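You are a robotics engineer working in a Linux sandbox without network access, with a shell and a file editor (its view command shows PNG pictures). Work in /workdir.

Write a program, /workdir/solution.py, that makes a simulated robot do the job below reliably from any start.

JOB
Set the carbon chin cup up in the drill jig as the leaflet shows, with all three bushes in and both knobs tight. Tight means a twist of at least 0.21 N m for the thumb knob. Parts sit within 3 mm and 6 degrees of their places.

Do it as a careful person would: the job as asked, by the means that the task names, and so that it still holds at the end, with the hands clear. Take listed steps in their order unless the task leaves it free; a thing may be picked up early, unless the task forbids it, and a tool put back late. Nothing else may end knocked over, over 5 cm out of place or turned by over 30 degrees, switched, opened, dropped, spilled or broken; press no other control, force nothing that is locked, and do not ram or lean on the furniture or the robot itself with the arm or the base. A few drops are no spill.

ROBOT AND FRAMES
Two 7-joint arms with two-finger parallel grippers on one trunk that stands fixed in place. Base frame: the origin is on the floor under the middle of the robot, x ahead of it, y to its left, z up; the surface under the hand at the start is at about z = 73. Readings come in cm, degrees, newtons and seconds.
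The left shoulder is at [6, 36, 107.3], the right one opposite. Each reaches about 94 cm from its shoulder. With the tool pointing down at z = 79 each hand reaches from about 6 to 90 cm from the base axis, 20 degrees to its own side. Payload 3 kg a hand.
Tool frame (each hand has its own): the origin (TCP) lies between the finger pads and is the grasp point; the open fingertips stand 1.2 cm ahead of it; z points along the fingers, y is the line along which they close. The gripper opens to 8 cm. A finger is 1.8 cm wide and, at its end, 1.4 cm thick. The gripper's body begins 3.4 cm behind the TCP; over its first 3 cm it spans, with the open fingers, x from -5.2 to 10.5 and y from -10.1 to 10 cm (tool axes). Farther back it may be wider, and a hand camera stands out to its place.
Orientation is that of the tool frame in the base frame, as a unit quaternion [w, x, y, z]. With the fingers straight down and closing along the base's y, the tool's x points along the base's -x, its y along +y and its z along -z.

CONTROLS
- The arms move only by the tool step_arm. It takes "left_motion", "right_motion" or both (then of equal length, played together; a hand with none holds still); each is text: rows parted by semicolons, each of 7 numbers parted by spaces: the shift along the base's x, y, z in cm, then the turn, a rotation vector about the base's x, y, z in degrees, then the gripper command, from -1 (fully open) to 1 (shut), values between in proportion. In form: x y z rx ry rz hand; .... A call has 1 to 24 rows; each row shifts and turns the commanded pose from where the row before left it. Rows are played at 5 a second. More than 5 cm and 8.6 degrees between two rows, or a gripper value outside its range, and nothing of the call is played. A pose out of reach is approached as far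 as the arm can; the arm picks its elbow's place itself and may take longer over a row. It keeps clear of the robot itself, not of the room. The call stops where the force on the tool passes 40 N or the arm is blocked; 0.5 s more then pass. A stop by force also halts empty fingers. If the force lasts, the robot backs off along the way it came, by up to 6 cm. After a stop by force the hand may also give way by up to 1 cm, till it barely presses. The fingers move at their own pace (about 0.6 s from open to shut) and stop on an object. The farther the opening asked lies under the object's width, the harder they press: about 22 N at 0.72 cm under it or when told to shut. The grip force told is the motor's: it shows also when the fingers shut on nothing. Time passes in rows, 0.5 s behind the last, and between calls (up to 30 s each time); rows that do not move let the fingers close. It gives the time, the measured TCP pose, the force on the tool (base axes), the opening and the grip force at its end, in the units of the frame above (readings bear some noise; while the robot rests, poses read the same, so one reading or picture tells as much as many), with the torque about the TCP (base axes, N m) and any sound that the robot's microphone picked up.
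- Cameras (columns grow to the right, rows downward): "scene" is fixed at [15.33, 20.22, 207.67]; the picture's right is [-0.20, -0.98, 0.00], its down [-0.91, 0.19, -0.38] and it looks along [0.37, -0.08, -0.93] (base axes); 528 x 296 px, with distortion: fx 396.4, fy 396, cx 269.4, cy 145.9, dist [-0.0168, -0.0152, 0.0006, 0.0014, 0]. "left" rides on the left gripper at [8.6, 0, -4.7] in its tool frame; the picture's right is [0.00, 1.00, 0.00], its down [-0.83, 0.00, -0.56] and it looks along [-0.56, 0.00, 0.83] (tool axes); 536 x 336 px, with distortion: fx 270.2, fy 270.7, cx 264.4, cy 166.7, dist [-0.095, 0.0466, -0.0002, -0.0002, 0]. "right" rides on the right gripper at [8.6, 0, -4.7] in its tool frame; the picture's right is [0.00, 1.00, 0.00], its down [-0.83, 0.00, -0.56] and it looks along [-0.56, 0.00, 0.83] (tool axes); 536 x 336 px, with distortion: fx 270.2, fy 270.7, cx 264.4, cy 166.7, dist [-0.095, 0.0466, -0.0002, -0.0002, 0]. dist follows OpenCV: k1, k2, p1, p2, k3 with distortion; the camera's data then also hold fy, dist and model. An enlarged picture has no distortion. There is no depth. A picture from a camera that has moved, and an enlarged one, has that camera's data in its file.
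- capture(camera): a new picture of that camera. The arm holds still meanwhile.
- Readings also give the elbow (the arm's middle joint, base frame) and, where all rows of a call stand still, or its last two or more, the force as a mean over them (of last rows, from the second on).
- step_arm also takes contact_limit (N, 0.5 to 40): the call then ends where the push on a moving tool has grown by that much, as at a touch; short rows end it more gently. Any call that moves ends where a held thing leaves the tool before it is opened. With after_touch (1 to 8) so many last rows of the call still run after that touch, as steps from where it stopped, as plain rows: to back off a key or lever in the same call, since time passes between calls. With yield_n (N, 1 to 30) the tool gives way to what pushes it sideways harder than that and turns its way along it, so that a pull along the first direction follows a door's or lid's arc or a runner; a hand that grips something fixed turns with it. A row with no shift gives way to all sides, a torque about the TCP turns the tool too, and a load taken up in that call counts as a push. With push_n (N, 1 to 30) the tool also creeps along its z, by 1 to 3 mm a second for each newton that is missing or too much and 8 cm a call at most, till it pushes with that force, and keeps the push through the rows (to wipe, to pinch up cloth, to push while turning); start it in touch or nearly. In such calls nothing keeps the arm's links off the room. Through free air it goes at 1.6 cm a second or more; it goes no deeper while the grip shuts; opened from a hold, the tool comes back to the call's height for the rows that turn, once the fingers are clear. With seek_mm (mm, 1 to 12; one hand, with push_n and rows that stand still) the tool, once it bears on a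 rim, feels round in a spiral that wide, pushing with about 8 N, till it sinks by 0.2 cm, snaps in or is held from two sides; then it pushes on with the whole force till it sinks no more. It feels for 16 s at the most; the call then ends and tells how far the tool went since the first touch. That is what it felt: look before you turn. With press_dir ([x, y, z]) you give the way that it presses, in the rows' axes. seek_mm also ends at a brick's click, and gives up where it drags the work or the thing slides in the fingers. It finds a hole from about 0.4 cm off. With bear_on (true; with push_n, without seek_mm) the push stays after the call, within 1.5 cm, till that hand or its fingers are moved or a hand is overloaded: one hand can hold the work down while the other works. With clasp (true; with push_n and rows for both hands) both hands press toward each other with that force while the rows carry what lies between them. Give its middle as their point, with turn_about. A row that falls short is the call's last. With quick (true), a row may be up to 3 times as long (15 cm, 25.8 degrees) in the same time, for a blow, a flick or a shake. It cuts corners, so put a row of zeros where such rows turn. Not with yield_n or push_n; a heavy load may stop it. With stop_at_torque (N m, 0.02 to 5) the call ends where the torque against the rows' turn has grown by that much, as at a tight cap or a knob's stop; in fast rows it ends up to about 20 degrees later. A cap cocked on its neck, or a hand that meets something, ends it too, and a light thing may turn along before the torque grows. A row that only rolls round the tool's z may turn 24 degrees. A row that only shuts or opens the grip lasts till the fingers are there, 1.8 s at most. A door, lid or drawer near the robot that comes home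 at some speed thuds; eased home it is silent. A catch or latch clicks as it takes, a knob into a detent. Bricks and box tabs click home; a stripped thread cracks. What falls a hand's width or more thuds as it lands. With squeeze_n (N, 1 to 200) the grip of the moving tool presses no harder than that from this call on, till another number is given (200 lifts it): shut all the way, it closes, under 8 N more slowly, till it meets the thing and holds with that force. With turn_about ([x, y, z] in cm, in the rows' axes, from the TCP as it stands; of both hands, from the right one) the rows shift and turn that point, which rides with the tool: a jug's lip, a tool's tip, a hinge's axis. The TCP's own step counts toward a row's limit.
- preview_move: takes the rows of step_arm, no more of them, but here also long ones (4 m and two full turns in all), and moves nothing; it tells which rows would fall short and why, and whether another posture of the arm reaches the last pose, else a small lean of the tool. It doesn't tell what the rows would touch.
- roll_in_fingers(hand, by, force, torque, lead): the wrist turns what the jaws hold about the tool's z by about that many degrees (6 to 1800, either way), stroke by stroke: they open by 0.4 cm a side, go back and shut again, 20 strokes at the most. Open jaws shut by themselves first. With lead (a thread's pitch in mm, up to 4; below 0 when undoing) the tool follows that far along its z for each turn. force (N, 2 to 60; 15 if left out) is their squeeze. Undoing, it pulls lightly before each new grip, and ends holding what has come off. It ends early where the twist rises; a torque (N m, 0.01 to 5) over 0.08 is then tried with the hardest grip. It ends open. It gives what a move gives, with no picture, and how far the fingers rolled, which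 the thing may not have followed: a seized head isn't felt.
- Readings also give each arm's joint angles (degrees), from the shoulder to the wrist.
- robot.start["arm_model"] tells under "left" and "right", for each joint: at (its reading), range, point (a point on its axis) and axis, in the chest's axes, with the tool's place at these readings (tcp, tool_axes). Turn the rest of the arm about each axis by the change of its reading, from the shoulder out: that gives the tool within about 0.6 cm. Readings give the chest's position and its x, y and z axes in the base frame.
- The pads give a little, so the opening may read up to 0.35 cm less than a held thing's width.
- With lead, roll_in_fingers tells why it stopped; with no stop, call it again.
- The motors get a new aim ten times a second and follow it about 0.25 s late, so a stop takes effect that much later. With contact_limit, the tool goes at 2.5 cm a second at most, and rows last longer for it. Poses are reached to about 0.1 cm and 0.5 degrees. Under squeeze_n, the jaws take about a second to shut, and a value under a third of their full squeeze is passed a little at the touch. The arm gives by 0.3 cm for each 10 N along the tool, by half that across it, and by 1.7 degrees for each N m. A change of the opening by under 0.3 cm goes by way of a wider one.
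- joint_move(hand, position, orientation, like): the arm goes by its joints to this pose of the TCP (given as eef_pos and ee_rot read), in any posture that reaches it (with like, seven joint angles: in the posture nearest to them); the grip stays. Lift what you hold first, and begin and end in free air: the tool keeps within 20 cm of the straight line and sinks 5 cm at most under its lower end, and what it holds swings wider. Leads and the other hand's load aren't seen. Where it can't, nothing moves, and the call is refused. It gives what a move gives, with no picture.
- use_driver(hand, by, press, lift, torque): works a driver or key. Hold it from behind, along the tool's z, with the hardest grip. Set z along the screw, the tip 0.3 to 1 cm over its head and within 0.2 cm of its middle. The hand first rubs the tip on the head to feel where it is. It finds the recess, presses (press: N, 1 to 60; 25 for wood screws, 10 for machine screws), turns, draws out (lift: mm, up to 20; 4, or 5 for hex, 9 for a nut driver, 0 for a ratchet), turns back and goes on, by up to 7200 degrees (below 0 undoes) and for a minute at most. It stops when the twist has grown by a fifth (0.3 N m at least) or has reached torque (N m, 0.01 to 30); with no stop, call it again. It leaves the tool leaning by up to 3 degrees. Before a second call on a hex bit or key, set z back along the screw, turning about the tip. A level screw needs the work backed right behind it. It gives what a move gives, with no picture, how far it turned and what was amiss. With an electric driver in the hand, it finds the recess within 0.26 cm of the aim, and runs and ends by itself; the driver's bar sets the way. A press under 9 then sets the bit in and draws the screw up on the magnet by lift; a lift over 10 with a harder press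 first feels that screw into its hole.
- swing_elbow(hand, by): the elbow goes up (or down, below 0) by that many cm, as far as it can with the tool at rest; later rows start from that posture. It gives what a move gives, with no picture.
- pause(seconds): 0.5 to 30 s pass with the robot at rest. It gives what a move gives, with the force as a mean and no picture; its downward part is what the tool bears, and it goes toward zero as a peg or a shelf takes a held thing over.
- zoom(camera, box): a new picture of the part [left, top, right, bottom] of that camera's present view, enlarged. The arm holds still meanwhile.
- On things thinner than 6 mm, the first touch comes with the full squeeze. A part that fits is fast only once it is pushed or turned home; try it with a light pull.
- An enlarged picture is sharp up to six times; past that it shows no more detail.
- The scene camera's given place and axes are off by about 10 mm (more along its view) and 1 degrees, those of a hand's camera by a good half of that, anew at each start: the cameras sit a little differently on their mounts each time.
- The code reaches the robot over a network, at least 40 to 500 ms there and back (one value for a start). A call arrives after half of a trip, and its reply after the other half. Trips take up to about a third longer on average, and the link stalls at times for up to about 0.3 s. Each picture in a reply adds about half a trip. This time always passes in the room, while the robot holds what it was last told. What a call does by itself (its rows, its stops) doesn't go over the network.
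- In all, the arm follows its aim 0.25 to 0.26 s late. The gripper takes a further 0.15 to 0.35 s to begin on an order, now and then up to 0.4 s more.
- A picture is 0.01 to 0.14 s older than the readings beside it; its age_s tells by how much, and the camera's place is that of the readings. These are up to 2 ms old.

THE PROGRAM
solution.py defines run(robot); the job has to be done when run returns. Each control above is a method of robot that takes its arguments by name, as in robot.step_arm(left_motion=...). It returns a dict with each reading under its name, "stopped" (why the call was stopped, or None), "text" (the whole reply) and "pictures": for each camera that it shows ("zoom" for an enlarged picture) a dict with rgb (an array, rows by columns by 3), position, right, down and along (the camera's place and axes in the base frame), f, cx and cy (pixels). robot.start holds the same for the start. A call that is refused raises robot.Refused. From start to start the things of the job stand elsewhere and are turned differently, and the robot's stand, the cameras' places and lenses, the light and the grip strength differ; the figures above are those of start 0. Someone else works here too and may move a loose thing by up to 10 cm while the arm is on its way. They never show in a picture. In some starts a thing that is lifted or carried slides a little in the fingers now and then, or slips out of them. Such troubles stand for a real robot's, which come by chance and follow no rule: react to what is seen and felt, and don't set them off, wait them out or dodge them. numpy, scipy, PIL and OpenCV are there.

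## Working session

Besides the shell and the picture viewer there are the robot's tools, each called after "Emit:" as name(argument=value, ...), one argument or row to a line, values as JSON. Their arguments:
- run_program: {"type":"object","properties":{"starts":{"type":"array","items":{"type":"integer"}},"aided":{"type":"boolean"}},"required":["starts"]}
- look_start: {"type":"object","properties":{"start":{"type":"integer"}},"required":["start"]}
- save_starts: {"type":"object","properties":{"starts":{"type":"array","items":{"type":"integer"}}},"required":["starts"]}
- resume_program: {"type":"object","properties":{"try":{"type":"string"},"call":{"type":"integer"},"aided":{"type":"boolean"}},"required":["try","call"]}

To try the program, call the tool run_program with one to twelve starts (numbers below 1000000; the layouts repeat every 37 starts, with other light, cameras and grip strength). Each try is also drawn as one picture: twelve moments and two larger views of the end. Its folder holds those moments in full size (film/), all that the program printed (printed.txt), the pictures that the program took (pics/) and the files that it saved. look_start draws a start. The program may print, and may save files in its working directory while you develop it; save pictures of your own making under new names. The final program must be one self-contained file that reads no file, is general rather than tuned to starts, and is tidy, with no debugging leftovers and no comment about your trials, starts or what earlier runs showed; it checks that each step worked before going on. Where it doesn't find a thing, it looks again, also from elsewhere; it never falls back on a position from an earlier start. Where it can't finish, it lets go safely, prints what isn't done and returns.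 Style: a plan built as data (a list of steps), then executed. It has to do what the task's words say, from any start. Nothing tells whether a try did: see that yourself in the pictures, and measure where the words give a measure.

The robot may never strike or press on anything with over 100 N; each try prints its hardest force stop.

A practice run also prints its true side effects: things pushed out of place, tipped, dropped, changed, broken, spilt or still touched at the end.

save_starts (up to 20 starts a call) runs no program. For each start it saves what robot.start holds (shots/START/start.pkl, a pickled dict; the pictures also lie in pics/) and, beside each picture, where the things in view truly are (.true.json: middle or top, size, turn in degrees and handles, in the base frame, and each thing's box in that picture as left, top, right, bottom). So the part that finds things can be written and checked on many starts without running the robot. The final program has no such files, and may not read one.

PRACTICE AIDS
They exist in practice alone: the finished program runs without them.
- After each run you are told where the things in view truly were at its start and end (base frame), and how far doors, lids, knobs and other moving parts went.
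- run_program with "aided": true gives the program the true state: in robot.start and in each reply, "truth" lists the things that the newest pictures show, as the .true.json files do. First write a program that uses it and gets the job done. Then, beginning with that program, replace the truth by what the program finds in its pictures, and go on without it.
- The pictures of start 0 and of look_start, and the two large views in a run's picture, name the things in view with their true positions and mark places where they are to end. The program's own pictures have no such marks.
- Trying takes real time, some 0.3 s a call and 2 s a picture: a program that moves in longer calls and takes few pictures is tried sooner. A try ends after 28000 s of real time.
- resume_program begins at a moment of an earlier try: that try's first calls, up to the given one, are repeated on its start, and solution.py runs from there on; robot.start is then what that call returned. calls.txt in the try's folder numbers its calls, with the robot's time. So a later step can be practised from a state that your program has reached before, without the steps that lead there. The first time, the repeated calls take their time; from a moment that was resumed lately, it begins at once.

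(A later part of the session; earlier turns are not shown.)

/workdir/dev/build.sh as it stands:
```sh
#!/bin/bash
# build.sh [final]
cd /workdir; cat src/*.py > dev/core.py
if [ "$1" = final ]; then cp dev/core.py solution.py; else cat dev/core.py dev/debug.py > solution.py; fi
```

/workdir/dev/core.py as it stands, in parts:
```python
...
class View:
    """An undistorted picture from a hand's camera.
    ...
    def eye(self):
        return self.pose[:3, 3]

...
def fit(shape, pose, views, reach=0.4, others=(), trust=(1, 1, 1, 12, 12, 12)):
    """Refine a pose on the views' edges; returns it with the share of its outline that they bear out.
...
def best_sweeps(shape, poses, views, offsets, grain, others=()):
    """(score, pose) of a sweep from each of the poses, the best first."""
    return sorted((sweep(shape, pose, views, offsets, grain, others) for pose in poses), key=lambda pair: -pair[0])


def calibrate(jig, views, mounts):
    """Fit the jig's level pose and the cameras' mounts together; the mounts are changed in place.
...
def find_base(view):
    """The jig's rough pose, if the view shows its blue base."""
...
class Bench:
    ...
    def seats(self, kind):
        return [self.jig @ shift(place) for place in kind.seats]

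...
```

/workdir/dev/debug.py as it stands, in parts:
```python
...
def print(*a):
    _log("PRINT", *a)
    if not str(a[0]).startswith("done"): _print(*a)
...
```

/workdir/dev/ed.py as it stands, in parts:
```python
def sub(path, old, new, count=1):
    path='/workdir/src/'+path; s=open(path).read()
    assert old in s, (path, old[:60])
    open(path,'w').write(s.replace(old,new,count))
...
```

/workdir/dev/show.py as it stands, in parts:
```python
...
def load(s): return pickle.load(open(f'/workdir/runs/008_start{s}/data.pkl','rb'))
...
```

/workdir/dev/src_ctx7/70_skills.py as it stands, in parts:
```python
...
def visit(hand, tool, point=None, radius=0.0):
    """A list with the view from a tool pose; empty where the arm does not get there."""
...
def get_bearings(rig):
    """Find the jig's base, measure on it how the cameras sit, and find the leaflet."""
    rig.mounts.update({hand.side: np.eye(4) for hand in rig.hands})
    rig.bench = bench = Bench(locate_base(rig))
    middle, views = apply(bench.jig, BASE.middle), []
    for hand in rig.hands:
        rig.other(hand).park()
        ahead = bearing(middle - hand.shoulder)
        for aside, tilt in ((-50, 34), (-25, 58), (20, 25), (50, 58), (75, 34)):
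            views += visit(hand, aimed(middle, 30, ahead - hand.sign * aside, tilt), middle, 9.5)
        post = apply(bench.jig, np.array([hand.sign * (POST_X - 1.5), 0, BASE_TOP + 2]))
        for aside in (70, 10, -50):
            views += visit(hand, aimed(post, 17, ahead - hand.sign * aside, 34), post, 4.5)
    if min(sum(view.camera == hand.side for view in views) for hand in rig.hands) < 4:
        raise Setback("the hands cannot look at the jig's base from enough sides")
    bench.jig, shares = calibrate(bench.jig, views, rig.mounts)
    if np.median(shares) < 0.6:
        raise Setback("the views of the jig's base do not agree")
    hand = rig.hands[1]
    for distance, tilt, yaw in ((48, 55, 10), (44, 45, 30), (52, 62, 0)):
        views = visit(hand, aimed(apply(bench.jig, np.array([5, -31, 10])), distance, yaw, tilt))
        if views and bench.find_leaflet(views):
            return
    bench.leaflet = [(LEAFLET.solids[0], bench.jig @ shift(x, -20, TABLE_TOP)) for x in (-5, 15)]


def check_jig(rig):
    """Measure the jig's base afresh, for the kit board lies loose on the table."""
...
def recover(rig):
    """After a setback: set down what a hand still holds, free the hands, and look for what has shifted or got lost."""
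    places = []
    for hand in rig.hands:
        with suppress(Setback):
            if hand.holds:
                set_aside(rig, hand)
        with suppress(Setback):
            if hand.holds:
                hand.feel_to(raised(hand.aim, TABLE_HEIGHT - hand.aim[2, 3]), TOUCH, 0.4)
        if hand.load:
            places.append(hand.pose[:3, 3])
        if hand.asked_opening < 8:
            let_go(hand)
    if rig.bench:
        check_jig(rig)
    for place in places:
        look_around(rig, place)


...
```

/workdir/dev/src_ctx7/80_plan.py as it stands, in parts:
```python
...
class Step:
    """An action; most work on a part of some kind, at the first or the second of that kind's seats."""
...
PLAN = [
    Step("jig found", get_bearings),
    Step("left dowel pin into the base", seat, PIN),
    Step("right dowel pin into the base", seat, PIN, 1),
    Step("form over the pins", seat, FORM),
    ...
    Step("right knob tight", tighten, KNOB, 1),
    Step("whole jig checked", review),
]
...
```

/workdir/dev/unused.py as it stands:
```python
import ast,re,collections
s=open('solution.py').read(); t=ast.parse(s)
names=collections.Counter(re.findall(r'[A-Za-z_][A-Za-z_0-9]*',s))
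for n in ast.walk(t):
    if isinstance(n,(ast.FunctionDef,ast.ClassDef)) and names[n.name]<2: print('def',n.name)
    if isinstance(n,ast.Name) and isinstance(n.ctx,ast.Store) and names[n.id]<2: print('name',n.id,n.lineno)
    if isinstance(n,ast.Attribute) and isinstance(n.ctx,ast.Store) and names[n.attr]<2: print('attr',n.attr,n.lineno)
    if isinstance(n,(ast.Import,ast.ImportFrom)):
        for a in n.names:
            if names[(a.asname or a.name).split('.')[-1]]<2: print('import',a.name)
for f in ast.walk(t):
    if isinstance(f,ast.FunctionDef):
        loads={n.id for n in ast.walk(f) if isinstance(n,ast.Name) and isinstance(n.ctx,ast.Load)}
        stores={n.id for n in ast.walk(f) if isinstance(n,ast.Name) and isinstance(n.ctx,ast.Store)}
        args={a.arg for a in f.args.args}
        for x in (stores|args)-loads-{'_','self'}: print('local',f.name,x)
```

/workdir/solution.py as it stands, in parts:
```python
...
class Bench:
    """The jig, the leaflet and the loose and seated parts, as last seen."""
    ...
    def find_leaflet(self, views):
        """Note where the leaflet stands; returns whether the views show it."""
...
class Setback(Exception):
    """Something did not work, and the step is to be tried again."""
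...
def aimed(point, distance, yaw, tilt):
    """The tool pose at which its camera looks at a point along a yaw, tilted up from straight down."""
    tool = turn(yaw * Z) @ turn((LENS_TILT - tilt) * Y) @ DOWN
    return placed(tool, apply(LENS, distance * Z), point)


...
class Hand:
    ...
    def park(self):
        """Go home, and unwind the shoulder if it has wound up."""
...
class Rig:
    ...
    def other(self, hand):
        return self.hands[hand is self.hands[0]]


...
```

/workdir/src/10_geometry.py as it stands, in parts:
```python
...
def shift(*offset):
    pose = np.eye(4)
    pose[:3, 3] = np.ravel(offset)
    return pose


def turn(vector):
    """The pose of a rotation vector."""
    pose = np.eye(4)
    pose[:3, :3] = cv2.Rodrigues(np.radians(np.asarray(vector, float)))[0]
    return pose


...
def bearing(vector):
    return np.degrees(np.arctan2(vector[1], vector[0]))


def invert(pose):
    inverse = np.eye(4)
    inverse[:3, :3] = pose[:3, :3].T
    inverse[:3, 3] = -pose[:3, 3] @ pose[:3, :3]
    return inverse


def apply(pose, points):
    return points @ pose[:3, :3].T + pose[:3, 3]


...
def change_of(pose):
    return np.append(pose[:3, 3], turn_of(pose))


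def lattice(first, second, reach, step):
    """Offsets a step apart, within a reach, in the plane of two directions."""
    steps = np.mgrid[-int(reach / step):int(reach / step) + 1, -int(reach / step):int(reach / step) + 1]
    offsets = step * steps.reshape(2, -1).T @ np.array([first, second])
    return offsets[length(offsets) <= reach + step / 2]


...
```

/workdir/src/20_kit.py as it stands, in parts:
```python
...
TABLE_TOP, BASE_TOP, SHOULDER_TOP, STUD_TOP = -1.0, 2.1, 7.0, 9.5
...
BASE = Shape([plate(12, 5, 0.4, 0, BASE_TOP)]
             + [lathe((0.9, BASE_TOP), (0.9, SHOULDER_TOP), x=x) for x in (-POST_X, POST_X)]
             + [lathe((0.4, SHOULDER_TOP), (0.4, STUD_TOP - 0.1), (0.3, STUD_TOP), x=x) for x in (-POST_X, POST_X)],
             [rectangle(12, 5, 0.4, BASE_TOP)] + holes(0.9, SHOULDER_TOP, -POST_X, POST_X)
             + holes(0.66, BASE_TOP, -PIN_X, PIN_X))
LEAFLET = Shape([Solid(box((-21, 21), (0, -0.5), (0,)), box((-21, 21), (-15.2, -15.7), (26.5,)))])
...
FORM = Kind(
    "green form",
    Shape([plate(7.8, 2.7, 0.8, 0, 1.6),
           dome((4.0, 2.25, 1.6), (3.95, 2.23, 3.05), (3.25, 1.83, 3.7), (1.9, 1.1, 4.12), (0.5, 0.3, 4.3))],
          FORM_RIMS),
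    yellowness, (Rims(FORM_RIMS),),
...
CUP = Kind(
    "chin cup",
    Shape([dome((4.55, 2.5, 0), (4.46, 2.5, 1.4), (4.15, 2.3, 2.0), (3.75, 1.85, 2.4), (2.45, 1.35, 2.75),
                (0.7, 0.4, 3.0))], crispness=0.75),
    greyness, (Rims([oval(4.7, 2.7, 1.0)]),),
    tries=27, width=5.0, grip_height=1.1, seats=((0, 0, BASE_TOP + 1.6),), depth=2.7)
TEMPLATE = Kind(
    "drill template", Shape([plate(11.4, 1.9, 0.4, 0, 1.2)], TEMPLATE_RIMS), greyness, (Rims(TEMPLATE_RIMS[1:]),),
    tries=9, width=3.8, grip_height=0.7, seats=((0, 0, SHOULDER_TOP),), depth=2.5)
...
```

```bash
cd /workdir; cp solution.py dev/final_v1.py; ls runs/027_start89/pics | grep png | tr '\n' ' ' | head -c 2500; echo; awk '{print}' runs/027_start89/calls.txt | sed -n 150,260p | tr '\n' ';'
```

```text
000_left.png 000_right.png 000_scene.png 002_zoom.png 007_zoom.png 011_zoom.png 014_zoom.png 018_zoom.png 021_zoom.png 025_zoom.png 028_zoom.png 032_zoom.png 037_zoom.png 040_zoom.png 044_zoom.png 047_zoom.png 051_zoom.png 054_zoom.png 058_zoom.png 061_zoom.png 065_zoom.png 070_zoom.png 073_zoom.png 077_zoom.png 080_zoom.png 084_zoom.png 089_zoom.png 092_zoom.png 095_zoom.png 099_zoom.png 102_zoom.png 106_zoom.png 110_zoom.png 113_zoom.png 124_zoom.png 125_zoom.png 128_zoom.png 129_zoom.png 134_zoom.png 135_zoom.png 140_zoom.png 143_zoom.png 147_zoom.png 157_zoom.png 158_zoom.png 163_zoom.png 164_zoom.png 168_zoom.png 169_zoom.png 174_zoom.png 177_zoom.png 182_zoom.png 193_zoom.png 194_zoom.png 197_zoom.png 198_zoom.png 203_zoom.png 204_zoom.png 209_zoom.png 212_zoom.png 215_zoom.png 218_zoom.png 221_zoom.png 225_zoom.png 228_zoom.png 231_zoom.png 235_zoom.png 238_zoom.png 241_zoom.png 246_zoom.png 249_zoom.png 252_zoom.png 255_zoom.png 258_zoom.png 262_zoom.png 272_zoom.png 273_zoom.png 276_zoom.png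 277_zoom.png 281_zoom.png 282_zoom.png 287_zoom.png 290_zoom.png 293_zoom.png 303_zoom.png 304_zoom.png 307_zoom.png 308_zoom.png 312_zoom.png 313_zoom.png 318_zoom.png 321_zoom.png 325_zoom.png 335_zoom.png 336_zoom.png 340_zoom.png 341_zoom.png 346_zoom.png 347_zoom.png 351_zoom.png 355_zoom.png 358_zoom.png 368_zoom.png 369_zoom.png 372_zoom.png 373_zoom.png 377_zoom.png 378_zoom.png 383_zoom.png 386_zoom.png 389_zoom.png 398_zoom.png 399_zoom.png 403_zoom.png 404_zoom.png 408_zoom.png 409_zoom.png 413_zoom.png 416_zoom.png 419_zoom.png 429_zoom.png 430_zoom.png 433_zoom.png 434_zoom.png 438_zoom.png 439_zoom.png 443_zoom.png 447_zoom.png 450_zoom.png 459_zoom.png 460_zoom.png 464_zoom.png 465_zoom.png 469_zoom.png 471_zoom.png 475_zoom.png 478_zoom.png 481_zoom.png 490_zoom.png 491_zoom.png 495_zoom.png 496_zoom.png 500_zoom.png 501_zoom.png 516_zoom.png 519_zoom.png 537_zoom.png 540_zoom.png 543_zoom.png 552_zoom.png 553_zoom.png 557_zoom.png 558_zoom.png 562_zoom.png 563_zoom.png 579_zoom.png 582_zoom.png 600_zoom.png 603_zoom.png 606_zoom.png 
150 274.5 s step_arm;151 274.6 s zoom;152 277.0 s preview_move;153 282.7 s step_arm;154 283.7 s step_arm;155 283.8 s zoom;156 285.2 s step_arm;157 288.5 s step_arm;158 290.1 s step_arm;159 291.4 s step_arm;160 292.8 s step_arm;161 298.5 s step_arm;162 300.0 s step_arm;163 300.4 s preview_move;164 305.4 s step_arm;165 305.6 s zoom;166 305.8 s zoom;167 308.8 s step_arm;168 314.0 s step_arm;169 314.1 s zoom;170 314.4 s zoom;171 317.0 s step_arm;172 319.3 s step_arm;173 320.5 s step_arm;174 320.7 s zoom;175 320.9 s zoom;176 327.2 s step_arm;177 327.7 s preview_move;178 331.3 s step_arm;179 331.4 s zoom;180 331.7 s preview_move;181 335.0 s step_arm;182 335.1 s zoom;183 336.7 s preview_move;184 339.4 s step_arm;185 339.6 s zoom;186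 340.4 s preview_move;187 344.6 s step_arm;188 344.7 s zoom;189 344.9 s preview_move;190 348.7 s step_arm;191 348.9 s zoom;192 349.1 s preview_move;193 352.9 s step_arm;194 353.1 s zoom;195 355.4 s preview_move;196 359.3 s step_arm;197 359.4 s zoom;198 359.7 s preview_move;199 363.1 s step_arm;200 363.2 s zoom;201 364.5 s preview_move;202 367.9 s step_arm;203 368.1 s zoom;204 368.3 s preview_move;205 371.8 s step_arm;206 372.0 s zoom;207 372.2 s preview_move;208 377.2 s step_arm;209 377.4 s zoom;210 386.9 s preview_move;211 392.7 s step_arm;212 394.3 s step_arm;213 394.4 s zoom;214 394.7 s preview_move;215 398.4 s step_arm;216 398.6 s zoom;217 398.8 s preview_move;218 402.6 s step_arm;219 402.7 s zoom;220 405.0 s preview_move;221 409.2 s step_arm;222 409.3 s zoom;223 409.6 s preview_move;224 413.0 s step_arm;225 413.2 s zoom;226 414.5 s preview_move;227 417.3 s step_arm;228 417.4 s zoom;229 418.8 s step_arm;230 422.1 s step_arm;231 423.7 s step_arm;232 425.5 s step_arm;233 427.0 s step_arm;234 431.6 s step_arm;235 432.2 s preview_move;236 437.2 s step_arm;237 437.3 s zoom;238 437.5 s zoom;239 440.6 s step_arm;240 445.9 s step_arm;241 446.1 s zoom;242 446.2 s zoom;243 448.2 s step_arm;244 450.4 s step_arm;245 451.7 s step_arm;246 451.8 s zoom;247 452.0 s zoom;248 458.5 s step_arm;249 459.1 s preview_move;250 463.3 s step_arm;251 463.5 s zoom;252 463.7 s preview_move;253 467.1 s step_arm;254 467.2 s zoom;255 468.3 s preview_move;256 473.9 s step_arm;257 474.0 s zoom;258 475.4 s step_arm;259 478.7 s step_arm;260 480.5 s step_arm;
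```

View /workdir/runs/027_start89/film.png

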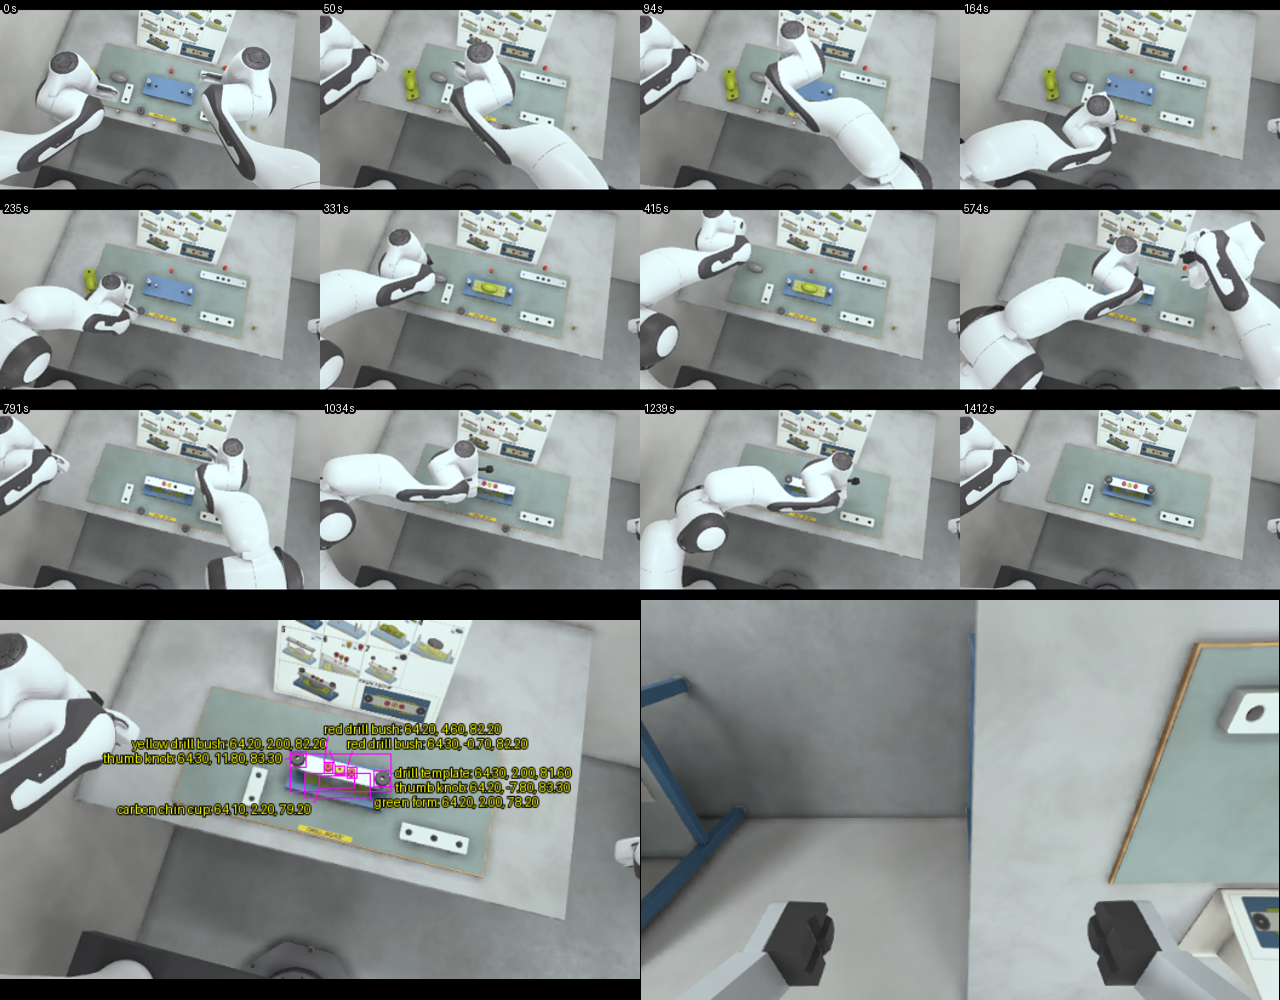

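```bash
cd /workdir; cat runs/027_start89/pics/281_zoom.json; dev/py - <<'E'
import cv2,numpy as np
ims=[cv2.resize(cv2.imread(f'runs/027_start89/pics/{k}_zoom.png'),(536,336)) for k in (255,258,262,272,273,276,277,281,282)]
cv2.imwrite('/tmp/c.png',np.vstack([np.hstack(ims[k:k+3]) for k in (0,3,6)]))
E
```

```text
{"position": [64.42, 10.67, 90.95], "right": [1.0, -0.0086, -0.0001], "down": [-0.007, -0.8245, 0.5658], "along": [-0.005, -0.5658, -0.8245], "f": 368.9, "cx": 262.8, "cy": 148.2, "age_s": 0.033}
```

View /tmp/c.png

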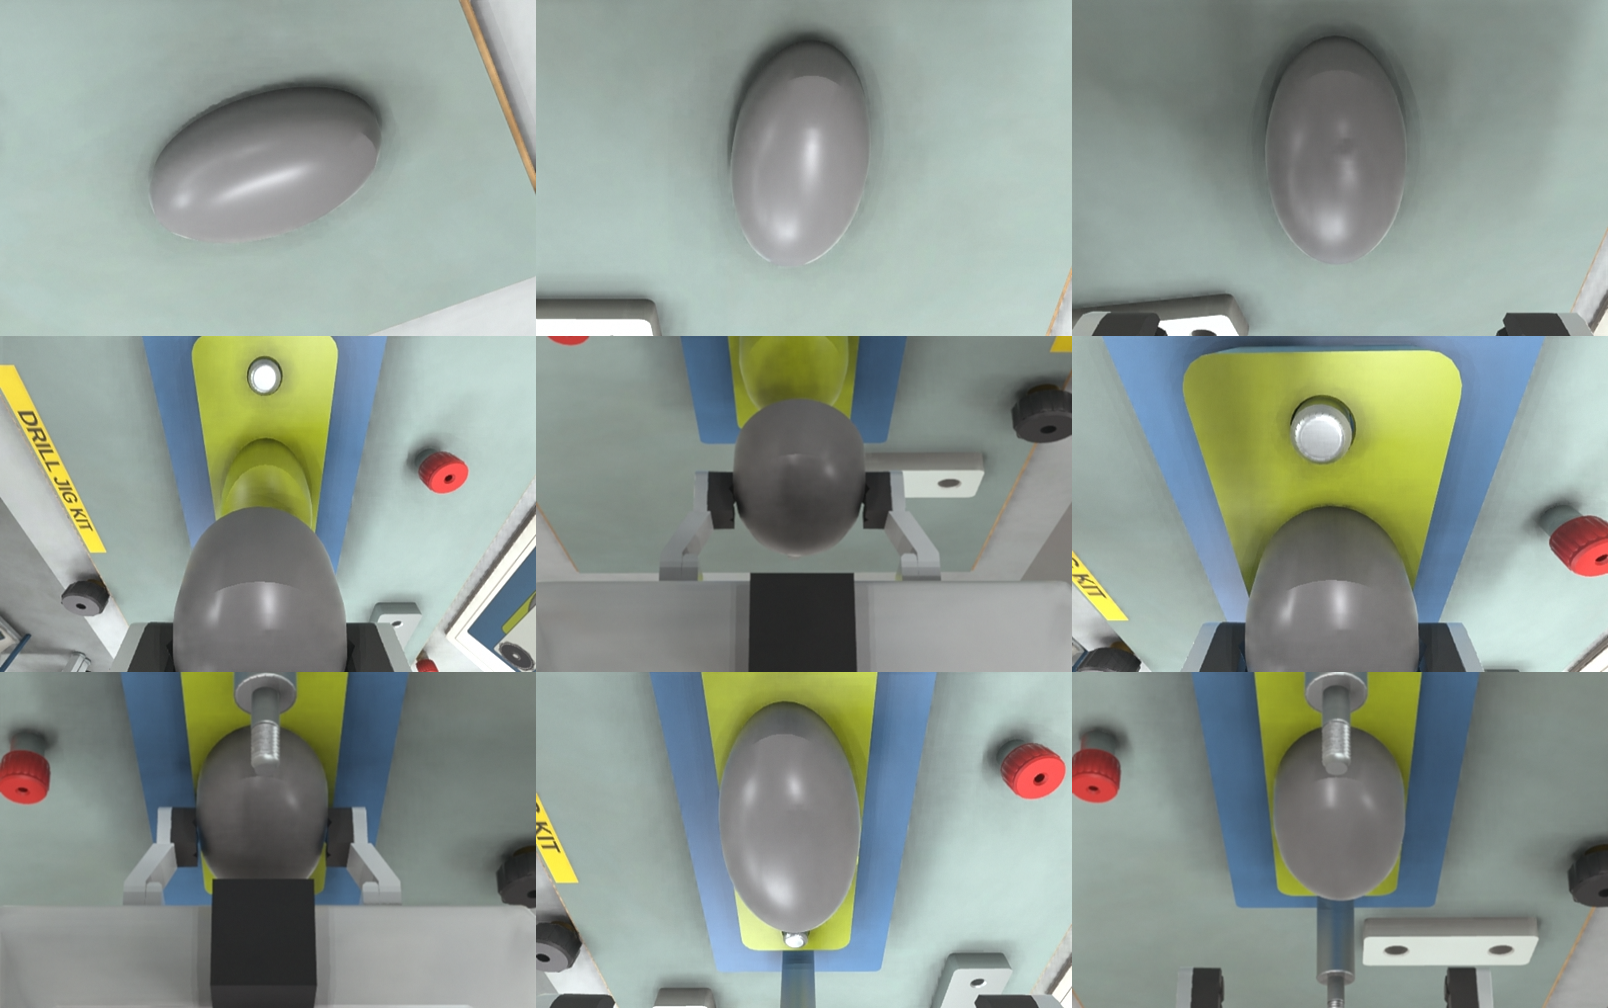

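```bash
cd /workdir; cat > dev/t_cup.py <<'E'
import sys,glob,json,cv2,numpy as np
sys.path.insert(0,'dev'); from core import *
np.set_printoptions(precision=2,suppress=True)
r=sys.argv[1]; jig=shift(float(sys.argv[2]),float(sys.argv[3]),74.0)@turn(90*Z)
mounts={'left':np.eye(4),'right':np.eye(4)}
def V(k,cam):
    d=json.load(open(f'runs/{r}/pics/{k:03d}_zoom.json')); d['rgb']=cv2.imread(f'runs/{r}/pics/{k:03d}_zoom.png')[...,::-1].copy()
    d={a:(np.array(b) if isinstance(b,list) else b) for a,b in d.items()}
    return View(d,cam,mounts)
L=[7,11,14,18,21,25,28,32]; R=[37,40,44,47,51,54,58,61]
views=[V(k,'left') for k in L]+[V(k,'right') for k in R]
jig,sh=calibrate(jig,views,mounts); print(jig[:3,3],bearing(jig[:3,0]),sh,{c:change_of(m) for c,m in mounts.items()})
seat=jig@shift(CUP.seats[0]); others=[(s,jig) for s in BASE.solids]
def go(vs,others,tag):
    p,s=fit(CUP.shape,seat,vs,0.4,others,trust=(0.5,0.5,0.1,0.4,0.4,12)); print(tag,'cup',apply(p,CUP.shape.middle),bearing(p[:3,0]),s)
    o=others+[(x,p) for x in CUP.shape.solids]
    f,s=fit(FORM.shape,jig@shift(FORM.seats[0]),vs,0.3,o,trust=(0.5,0.5,0.1,0.4,0.4,12)); print(tag,'form',apply(f,FORM.shape.middle),bearing(f[:3,0]),s)
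go([V(281,'left'),V(282,'right')],others,'released')
go([V(281,'left')],others,'released L')
go([V(282,'right')],others,'released R')
T=[(s,jig@shift(TEMPLATE.seats[0])) for s in TEMPLATE.shape.solids]
for cam in ('left','right'): go([V(k,cam) for k in (600,603,606)],others+T,'end '+cam)
E
dev/py dev/t_cup.py 027_start89 64.25 2.0
```

```text
[64.26  1.97 73.97] 89.94447447714931 [0.84 0.83 0.83 0.9  0.88 0.91 0.88 0.9  0.83 0.82 0.84 0.87 0.87 0.87
 0.83 0.85] {'left': array([ 0.16, -0.38,  1.39, -0.08, -0.21,  0.1 ]), 'right': array([-0.11,  0.21,  0.24,  0.28, -0.17,  0.2 ])}
released cup [64.14  2.16 79.24] 91.58912524283944 1.1600711180745282
released form [64.2   2.   78.27] 89.91922217540309 0.9521119126704177
released L cup [64.16  2.16 79.23] 91.98448683226475 1.180206028359105
released L form [64.21  1.98 78.26] 89.9290595215865 0.9405616435269037
released R cup [64.12  2.14 79.25] 91.67111368179415 1.1950958220169097
released R form [64.18  2.04 78.25] 89.9539279166188 0.9772322532433215
end left cup [64.03  2.13 79.12] 91.42135710231852 1.0584242126973584
end left form [64.14  1.99 78.25] 89.79752028862735 0.8635691407184743
end right cup [64.08  1.85 79.16] 90.42901499266495 0.728420841425955
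end right form [64.17  1.97 78.21] 89.79738092182806 0.5149396687777062
```

```bash
cd /workdir; cat > dev/t_leaf.py <<'E'
import sys,glob,json,cv2,numpy as np
sys.path.insert(0,'dev'); from core import *
np.set_printoptions(precision=2,suppress=True)
def V(f,cam,mounts):
    d=json.load(open(f[:-4]+'.json')); d['rgb']=cv2.imread(f)[...,::-1].copy()
    d={a:(np.array(b) if isinstance(b,list) else b) for a,b in d.items()}
    return View(d,cam,mounts)
for r in sys.argv[1:]:
    mounts={'left':np.eye(4),'right':np.eye(4)}
    fs=sorted(glob.glob(f'{r}/pics/*_zoom.png'), key=lambda f:int(f.split('/')[-1].split('_')[0]))[:26]
    vs=[V(f,'right',mounts) for f in fs]
    jig=find_base(vs[0]); 
    k0=1
    while jig is None: jig=find_base(vs[k0]); k0+=1
    jig[2,3]=74
    k=next(i for i in range(k0+6,len(vs)) if vs[i].f<290)
    looks=sum(v.f<290 and v.given[0,2]>0.6 for v in vs[k:k+3])
    views=[vs[k]]
    poses = [jig @ shift(x, y, TABLE_TOP) @ turn(yaw * Z) for x in (-10, 0, 10, 20) for y in (-20, -26) for yaw in range(-24, 25, 4)]
    swept = best_sweeps(LEAFLET, poses, views, lattice(X, Y, 6, 0.6), 0.6)
    pose, score = max((fit(LEAFLET, pose, views, 1.2, trust=(2, 2, 0.3, 1, 0.3, 5)) for _, pose in swept[:4]), key=lambda pair: pair[1])
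    loc=invert(jig)@pose
    print(r,'base looks',k0,'leaflet looks',looks,'score %.2f'%score,loc[:3,3],'%.0f'%bearing(loc[:3,0]),flush=True)
E
dev/py dev/t_leaf.py runs/02[2-7]_*
```

```text
runs/022_start10 base looks 1 leaflet looks 1 score 0.86 [  5.07 -24.45  -1.22] 2
runs/022_start12 base looks 1 leaflet looks 1 score 0.84 [ -8.46 -22.03  -1.22] 1
runs/022_start14 base looks 1 leaflet looks 1 score 0.80 [ 11.3  -22.76  -1.15] -1
runs/022_start16 base looks 1 leaflet looks 1 score 0.86 [  0.21 -20.78  -0.84] -2
runs/022_start18 base looks 1 leaflet looks 1 score 0.78 [ -1.22 -22.95  -1.38] 4
runs/022_start19 base looks 1 leaflet looks 1 score 0.83 [  6.61 -24.17  -1.16] -2
runs/022_start46 base looks 1 leaflet looks 1 score 0.87 [  6.13 -24.86  -1.14] -9
runs/023_start20 base looks 1 leaflet looks 1 score 0.84 [ 10.32 -22.93  -0.89] 0
runs/023_start21 base looks 1 leaflet looks 1 score 0.80 [ 12.14 -23.05  -1.58] -3
runs/023_start22 base looks 1 leaflet looks 1 score 0.85 [  4.13 -20.38  -1.01] -1
runs/023_start23 base looks 1 leaflet looks 1 score 0.80 [ -0.64 -20.44  -0.83] 1
runs/023_start24 base looks 1 leaflet looks 1 score 0.86 [  0.9  -23.47  -1.41] -5
runs/023_start25 base looks 1 leaflet looks 1 score 0.85 [  3.72 -22.65  -1.  ] -7
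runs/023_start26 base looks 1 leaflet looks 1 score 0.83 [  2.85 -23.91  -0.85] 6
runs/024_start27 base looks 1 leaflet looks 1 score 0.60 [  2.99 -23.15  -1.42] 8
runs/024_start28 base looks 1 leaflet looks 1 score 0.83 [ -0.88 -24.42  -1.34] -3
runs/024_start29 base looks 1 leaflet looks 1 score 0.83 [  2.91 -23.47  -0.6 ] -1
runs/024_start30 base looks 1 leaflet looks 1 score 0.92 [  2.78 -21.58  -0.89] -1
runs/024_start31 base looks 1 leaflet looks 1 score 0.77 [ 11.72 -21.47  -1.44] -4
runs/025_start32 base looks 1 leaflet looks 1 score 0.85 [  2.04 -23.55  -1.39] -1
runs/025_start33 base looks 1 leaflet looks 1 score 0.80 [ 17.43 -22.05  -0.82] -1
runs/025_start34 base looks 1 leaflet looks 1 score 0.82 [  8.45 -22.75  -1.39] 3
runs/025_start35 base looks 1 leaflet looks 1 score 0.84 [  6.77 -24.17  -0.88] -9
runs/025_start36 base looks 1 leaflet looks 1 score 0.62 [  3.76 -20.47  -1.3 ] -2
runs/026_start74 base looks 1 leaflet looks 1 score 0.78 [  6.17 -21.59  -0.74] -2
runs/026_start75 base looks 1 leaflet looks 1 score 0.91 [ -4.19 -24.35  -1.01] -8
runs/026_start76 base looks 1 leaflet looks 1 score 0.86 [  9.11 -21.22  -0.75] 5
runs/026_start77 base looks 1 leaflet looks 1 score 0.82 [ 12.27 -21.29  -1.04] -2
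runs/026_start78 base looks 1 leaflet looks 1 score 0.86 [  9.67 -24.07  -0.73] -7
runs/026_start79 base looks 1 leaflet looks 1 score 0.49 [  1.98 -24.09  -0.63] -9
runs/026_start80 base looks 1 leaflet looks 1 score 0.63 [  4.48 -23.68  -1.39] 3
runs/027_start81 base looks 1 leaflet looks 1 score 0.85 [ -4.92 -25.81  -0.73] 12
runs/027_start82 base looks 1 leaflet looks 1 score 0.82 [  4.59 -22.7   -1.22] -8
runs/027_start83 base looks 1 leaflet looks 1 score 0.87 [  4.79 -22.5   -1.34] -10
runs/027_start85 base looks 1 leaflet looks 1 score 0.78 [ -1.04 -21.1   -1.28] 3
runs/027_start87 base looks 1 leaflet looks 1 score 0.86 [  3.6  -19.91  -0.66] 2
runs/027_start89 base looks 1 leaflet looks 1 score 0.82 [  0.68 -19.59  -0.98] 1
runs/027_start91 base looks 1 leaflet looks 1 score 0.71 [ -4.87 -20.18  -1.49] 8
```

```bash
cd /workdir; dev/py - <<'E'
import cv2,numpy as np,glob
fs=sorted(glob.glob('runs/027_start81/pics/*_zoom.png'), key=lambda f:int(f.split('/')[-1].split('_')[0]))[28:84]
ims=[]
for f in fs:
    im=cv2.resize(cv2.imread(f),(240,150)); cv2.putText(im,f.split('/')[-1][:3],(3,14),0,0.5,(0,0,255),2); ims.append(im)
cv2.imwrite('/tmp/c.png',np.vstack([np.hstack(ims[k:k+7]) for k in range(0,56,7)]))
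E
sed -n 95,260p runs/027_start81/calls.txt | awk '{printf "%s %s %s; ", $1,$2,substr($4,1,4)}'
```

```text
95 182.2 step; 96 182.4 zoom; 97 184.1 step; 98 187.4 step; 99 189.2 step; 100 190.5 step; 101 192.0 step; 102 193.3 step; 103 195.7 step; 104 197.2 step; 105 197.9 prev; 106 202.6 step; 107 202.8 zoom; 108 203.2 prev; 109 206.6 step; 110 206.8 zoom; 111 207.1 prev; 112 210.7 step; 113 210.9 zoom; 114 213.5 prev; 115 218.8 step; 116 219.0 zoom; 117 219.3 prev; 118 222.8 step; 119 223.0 zoom; 120 223.5 prev; 121 228.7 step; 122 228.9 zoom; 123 237.7 prev; 124 241.2 step; 125 241.4 zoom; 126 241.7 prev; 127 245.2 step; 128 245.3 zoom; 129 248.2 prev; 130 250.4 step; 131 250.6 zoom; 132 252.4 step; 133 255.7 step; 134 257.6 step; 135 258.9 step; 136 260.6 step; 137 261.9 step; 138 264.3 step; 139 266.0 step; 140 266.6 prev; 141 271.2 step; 142 271.4 zoom; 143 271.8 prev; 144 275.2 step; 145 275.4 zoom; 146 275.7 prev; 147 279.3 step; 148 279.5 zoom; 149 282.8 prev; 150 287.7 step; 151 287.9 zoom; 152 288.2 prev; 153 291.7 step; 154 291.9 zoom; 155 292.2 prev; 156 297.3 step; 157 297.5 zoom; 158 310.5 prev; 159 313.5 step; 160 313.7 zoom; 161 314.1 prev; 162 317.5 step; 163 317.7 zoom; 164 320.4 prev; 165 322.6 step; 166 322.8 zoom; 167 324.6 step; 168 327.9 step; 169 329.6 step; 170 330.9 step; 171 332.4 step; 172 336.3 step; 173 336.7 prev; 174 341.0 step; 175 341.2 zoom; 176 341.6 zoom; 177 344.7 step; 178 348.2 step; 179 348.4 zoom; 180 348.7 zoom; 181 350.9 step; 182 353.2 step; 183 354.7 step; 184 354.9 zoom; 185 355.2 zoom; 186 362.8 step; 187 364.9 step; 188 365.5 prev; 189 370.2 step; 190 370.4 zoom; 191 370.7 prev; 192 376.5 step; 193 376.7 zoom; 194 380.1 prev; 195 385.8 step; 196 386.9 step; 197 387.1 zoom; 198 388.8 step; 199 392.1 step; 200 394.1 step; 201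 395.4 step; 202 397.7 step; 203 399.0 step; 204 401.3 step; 205 403.0 step; 206 407.2 step; 207 408.1 prev; 208 412.2 step; 209 412.4 zoom; 210 412.8 prev; 211 416.4 step; 212 416.5 zoom; 213 416.9 prev; 214 420.4 step; 215 420.6 zoom; 216 428.9 step; 217 430.1 step; 218 430.6 prev; 219 436.3 step; 220 437.4 step; 221 437.6 zoom; 222 437.9 prev; 223 442.0 step; 224 442.2 zoom; 225 442.6 prev; 226 446.2 step; 227 446.4 zoom; 228 457.3 prev; 229 460.8 step; 230 461.0 zoom; 231 461.4 prev; 232 467.3 step; 233 467.5 zoom; 234 470.7 prev; 235 476.4 step; 236 477.5 step; 237 477.7 zoom; 238 479.5 step; 239 482.8 step; 240 484.7 step; 241 486.0 step; 242 488.2 step; 243 493.1 step; 244 493.6 prev; 245 497.6 step; 246 497.8 zoom; 247 498.1 zoom; 248 501.4 step; 249 505.1 step; 250 505.3 zoom; 251 505.6 zoom; 252 507.8 step; 253 509.4 step; 254 511.7 step; 255 513.4 step; 256 513.6 zoom; 257 514.0 zoom; 258 518.7 step; 259 519.2 prev; 260 524.5 step; 
```

View /tmp/c.png

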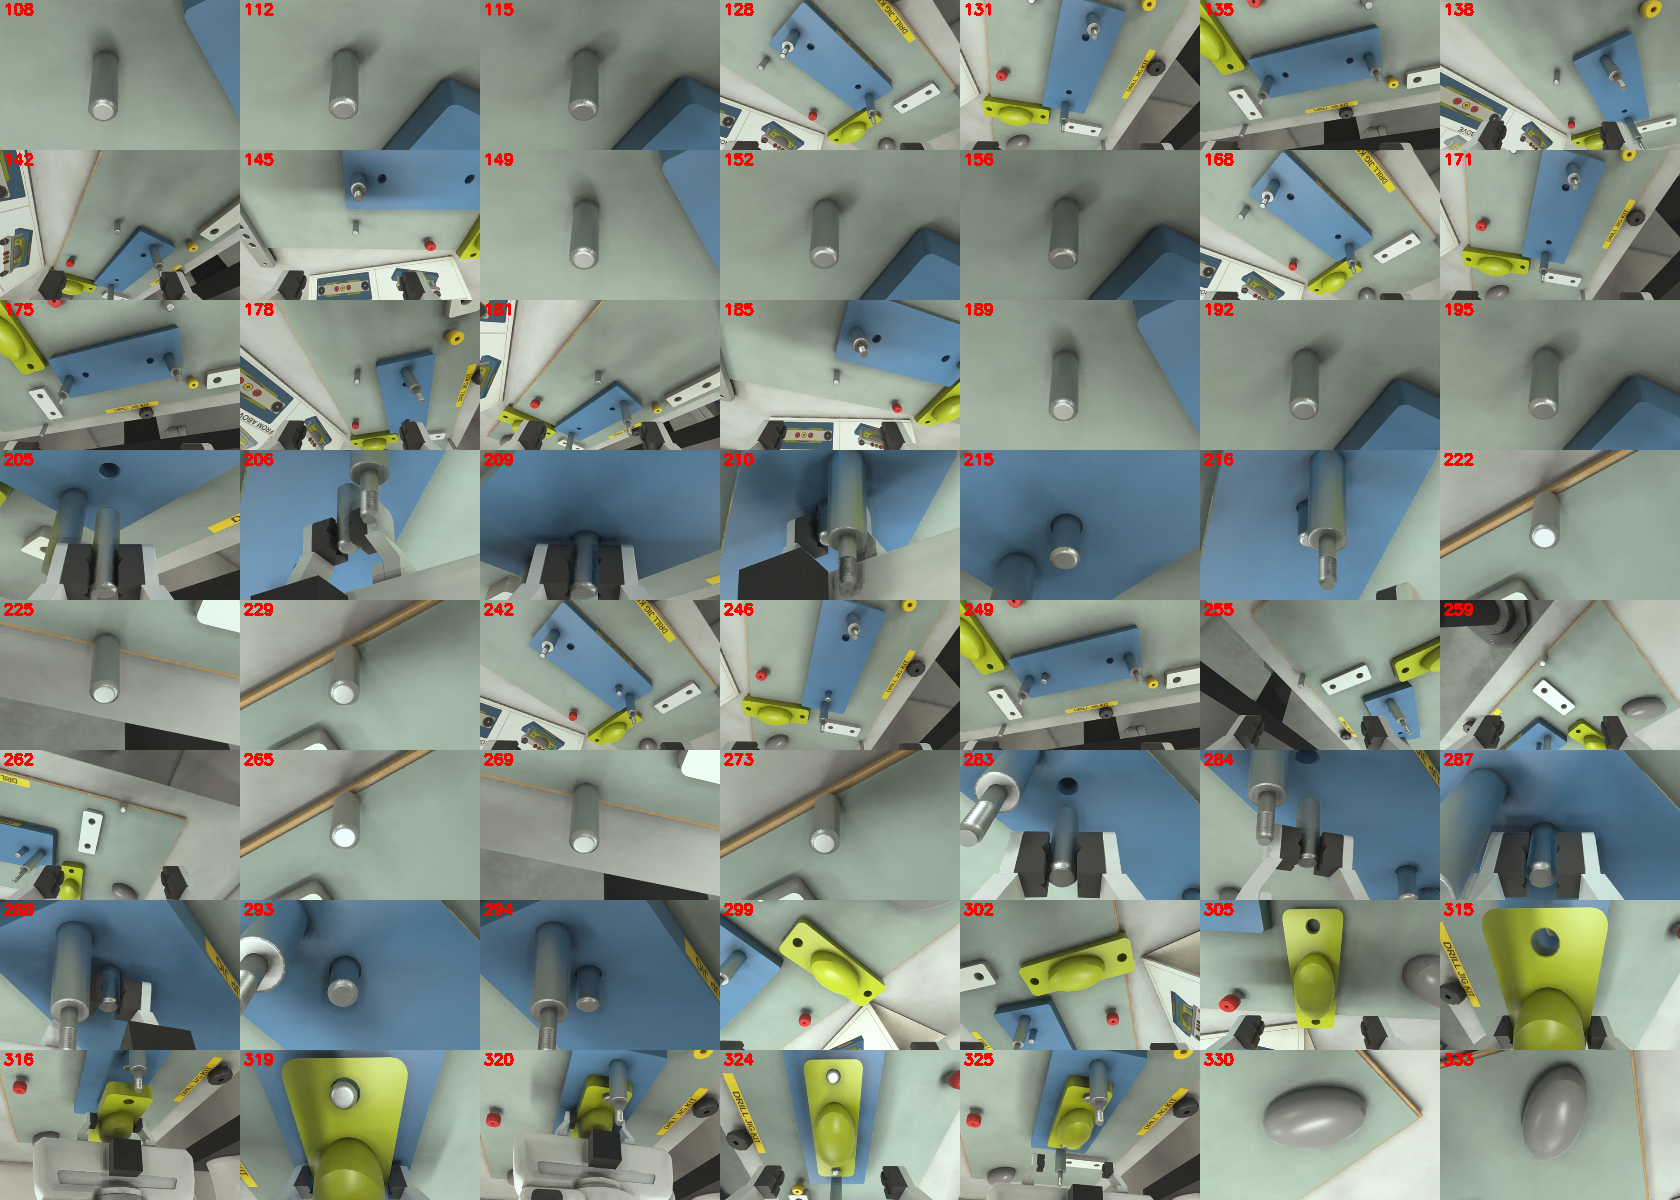

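```bash
cd /workdir; dev/py - <<'E'
import sys; sys.path.insert(0,'dev')
from ed import *
sub('70_skills.py','''"""Find the jig's base, measure on it how the cameras sit, and find the leaflet."""''','''"""Find the jig's base, and measure on it how the cameras sit."""''')
sub('70_skills.py','''    hand = rig.hands[1]
    for distance, tilt, yaw in ((48, 55, 10), (44, 45, 30), (52, 62, 0)):
        views = visit(hand, aimed(apply(bench.jig, np.array([5, -31, 10])), distance, yaw, tilt))
        if views and bench.find_leaflet(views):
            return
    bench.leaflet = [(LEAFLET.solids[0], bench.jig @ shift(x, -20, TABLE_TOP)) for x in (-5, 15)]
''','''

def locate_leaflet(rig):
    """Look behind the board for the leaflet, which the hands have to keep clear of."""
    behind = apply(rig.bench.jig, np.array([5, -31, 10]))
    for hand in reversed(rig.hands):
        rig.other(hand).park()
        for distance, tilt, yaw in ((48, 55, 10), (44, 45, 30), (52, 62, 0)):
            views = visit(hand, aimed(behind, distance, -hand.sign * yaw, tilt))
            if views and rig.bench.find_leaflet(views):
                return
    raise Setback("the leaflet is not to be seen")
''')
sub('70_skills.py','''    if rig.bench:
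        check_jig(rig)
''','''    if rig.bench and rig.bench.leaflet:
        check_jig(rig)
''')
sub('80_plan.py','''    Step("jig found", get_bearings),
''','''    Step("jig found", get_bearings),
    Step("leaflet found", locate_leaflet),
''')
E
dev/build.sh final; diff dev/final_v1.py solution.py; dev/py dev/unused.py; awk 'length>120' solution.py
```

```text
1449c1449
<     """Find the jig's base, measure on it how the cameras sit, and find the leaflet."""
---
>     """Find the jig's base, and measure on it how the cameras sit."""
1466,1471c1466,1477
<     hand = rig.hands[1]
<     for distance, tilt, yaw in ((48, 55, 10), (44, 45, 30), (52, 62, 0)):
<         views = visit(hand, aimed(apply(bench.jig, np.array([5, -31, 10])), distance, yaw, tilt))
<         if views and bench.find_leaflet(views):
<             return
<     bench.leaflet = [(LEAFLET.solids[0], bench.jig @ shift(x, -20, TABLE_TOP)) for x in (-5, 15)]
---
> 
> 
> def locate_leaflet(rig):
>     """Look behind the board for the leaflet, which the hands have to keep clear of."""
>     behind = apply(rig.bench.jig, np.array([5, -31, 10]))
>     for hand in reversed(rig.hands):
>         rig.other(hand).park()
>         for distance, tilt, yaw in ((48, 55, 10), (44, 45, 30), (52, 62, 0)):
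>             views = visit(hand, aimed(behind, distance, -hand.sign * yaw, tilt))
>             if views and rig.bench.find_leaflet(views):
>                 return
>     raise Setback("the leaflet is not to be seen")
1683c1689
<     if rig.bench:
---
>     if rig.bench and rig.bench.leaflet:
1849a1856
>     Step("leaflet found", locate_leaflet),
```

```bash
cd /workdir; dev/build.sh final; cat >> solution.py <<'E'


TRIES = 2
Bench.find_leaflet = lambda self, views: False
E
```

```text
(no output)
```

Emit:
run_program(
  starts=[7],
  aided=true,
)

```text
start 7: the program ran to its end; ended at 142 s after 94 calls; force stops 0; side effects: none; picture: runs/028_start7/film.png
truly, at the start (base frame, cm): dowel pin middle [63.7, -13.3, 75.8], turned -67.0 degrees; green form middle [65.0, 13.7, 76.1], turned 3.0 degrees; carbon chin cup middle [64.4, 28.4, 75.5], turned -124.0 degrees; drill template middle [66.7, -37.7, 74.6], turned 177.0 degrees; red drill bush middle [68.3, 2.8, 75.2], turned -108.0 degrees; yellow drill bush middle [46.7, -17.0, 75.2], turned 61.0 degrees; red drill bush middle [37.8, -33.0, 74.2], turned -45.0 degrees; thumb knob middle [38.7, -6.3, 74.2], turned 63.0 degrees; thumb knob middle [47.4, -40.3, 75.1], turned 6.0 degrees; drill jig base middle [54.3, -3.0, 78.7], turned -90.0 degrees; drill jig kit board middle [55.8, -3.0, 74.2], turned -90.0 degrees; drill jig leaflet middle [88.8, -5.9, 86.3], turned -76.0 degrees
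truly, at the end (base frame, cm): dowel pin middle [63.7, -13.3, 75.8], turned -67.0 degrees; green form middle [65.0, 13.7, 76.1], turned 3.0 degrees; carbon chin cup middle [64.4, 28.4, 75.5], turned -124.0 degrees; drill template middle [66.7, -37.7, 74.6], turned 177.0 degrees; red drill bush middle [68.3, 2.8, 75.2], turned -108.0 degrees; thumb knob middle [47.4, -40.3, 75.1], turned 6.0 degrees
done: jig found
leaflet found: the leaflet is not to be seen
leaflet found: the leaflet is not to be seen
not done: leaflet found; left dowel pin into the base; right dowel pin into the base; form over the pins; chin cup on the form; template on the posts; left red bush into the template; yellow bush into the template; right red bush into the template; left knob on its stud; left knob run down; left knob tight; right knob on its stud; right knob run down; right knob tight; whole jig checked
```

```bash
cd /workdir; dev/py - <<'E'
import sys; sys.path.insert(0,'dev')
from ed import *
sub('80_plan.py','"jig found"','"search for the jig"')
sub('80_plan.py','"leaflet found"','"search for the leaflet"')
sub('80_plan.py','"whole jig checked"','"check of the whole jig"')
E
dev/build.sh final; cp solution.py dev/final_v2.py; tail -50 solution.py; md5sum solution.py
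```

```text
    def is_undone(self, rig):
        return self.kind is not None and not rig.bench.occupant(*self.subject(rig))


PLAN = [
    Step("search for the jig", get_bearings),
    Step("search for the leaflet", locate_leaflet),
    Step("left dowel pin into the base", seat, PIN),
    Step("right dowel pin into the base", seat, PIN, 1),
    Step("form over the pins", seat, FORM),
    Step("chin cup on the form", seat, CUP),
    Step("template on the posts", seat, TEMPLATE),
    Step("left red bush into the template", seat, RED_BUSH),
    Step("yellow bush into the template", seat, YELLOW_BUSH),
    Step("right red bush into the template", seat, RED_BUSH, 1),
    Step("left knob on its stud", seat, KNOB),
    Step("left knob run down", run_down, KNOB),
    Step("left knob tight", tighten, KNOB),
    Step("right knob on its stud", seat, KNOB, 1),
    Step("right knob run down", run_down, KNOB, 1),
    Step("right knob tight", tighten, KNOB, 1),
    Step("check of the whole jig", review),
]


def carry_out(rig, plan):
    """Take the steps in order; after a setback, again from the first that is undone. Returns those left."""
    left, setbacks = list(plan), Counter()
    while left and setbacks[left[0]] < TRIES:
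        step = left[0]
        try:
            step.action(rig, *step.subject(rig))
            print(f"done: {left.pop(0).name}")
        except Setback as setback:
            print(f"{step.name}: {setback}")
            setbacks[step] += 1
            with suppress(Setback):
                recover(rig)
            left = [other for other in plan if other in left or other.is_undone(rig)]
    return left


def run(robot):
    rig = Rig(robot)
    left = carry_out(rig, PLAN)
    for hand in rig.hands if rig.bench else ():
        with suppress(Setback):
            hand.park()
    if left:
        print("not done: " + "; ".join(step.name for step in left))
0f0759ad58d6869ec318197922d11cd0  solution.py
```

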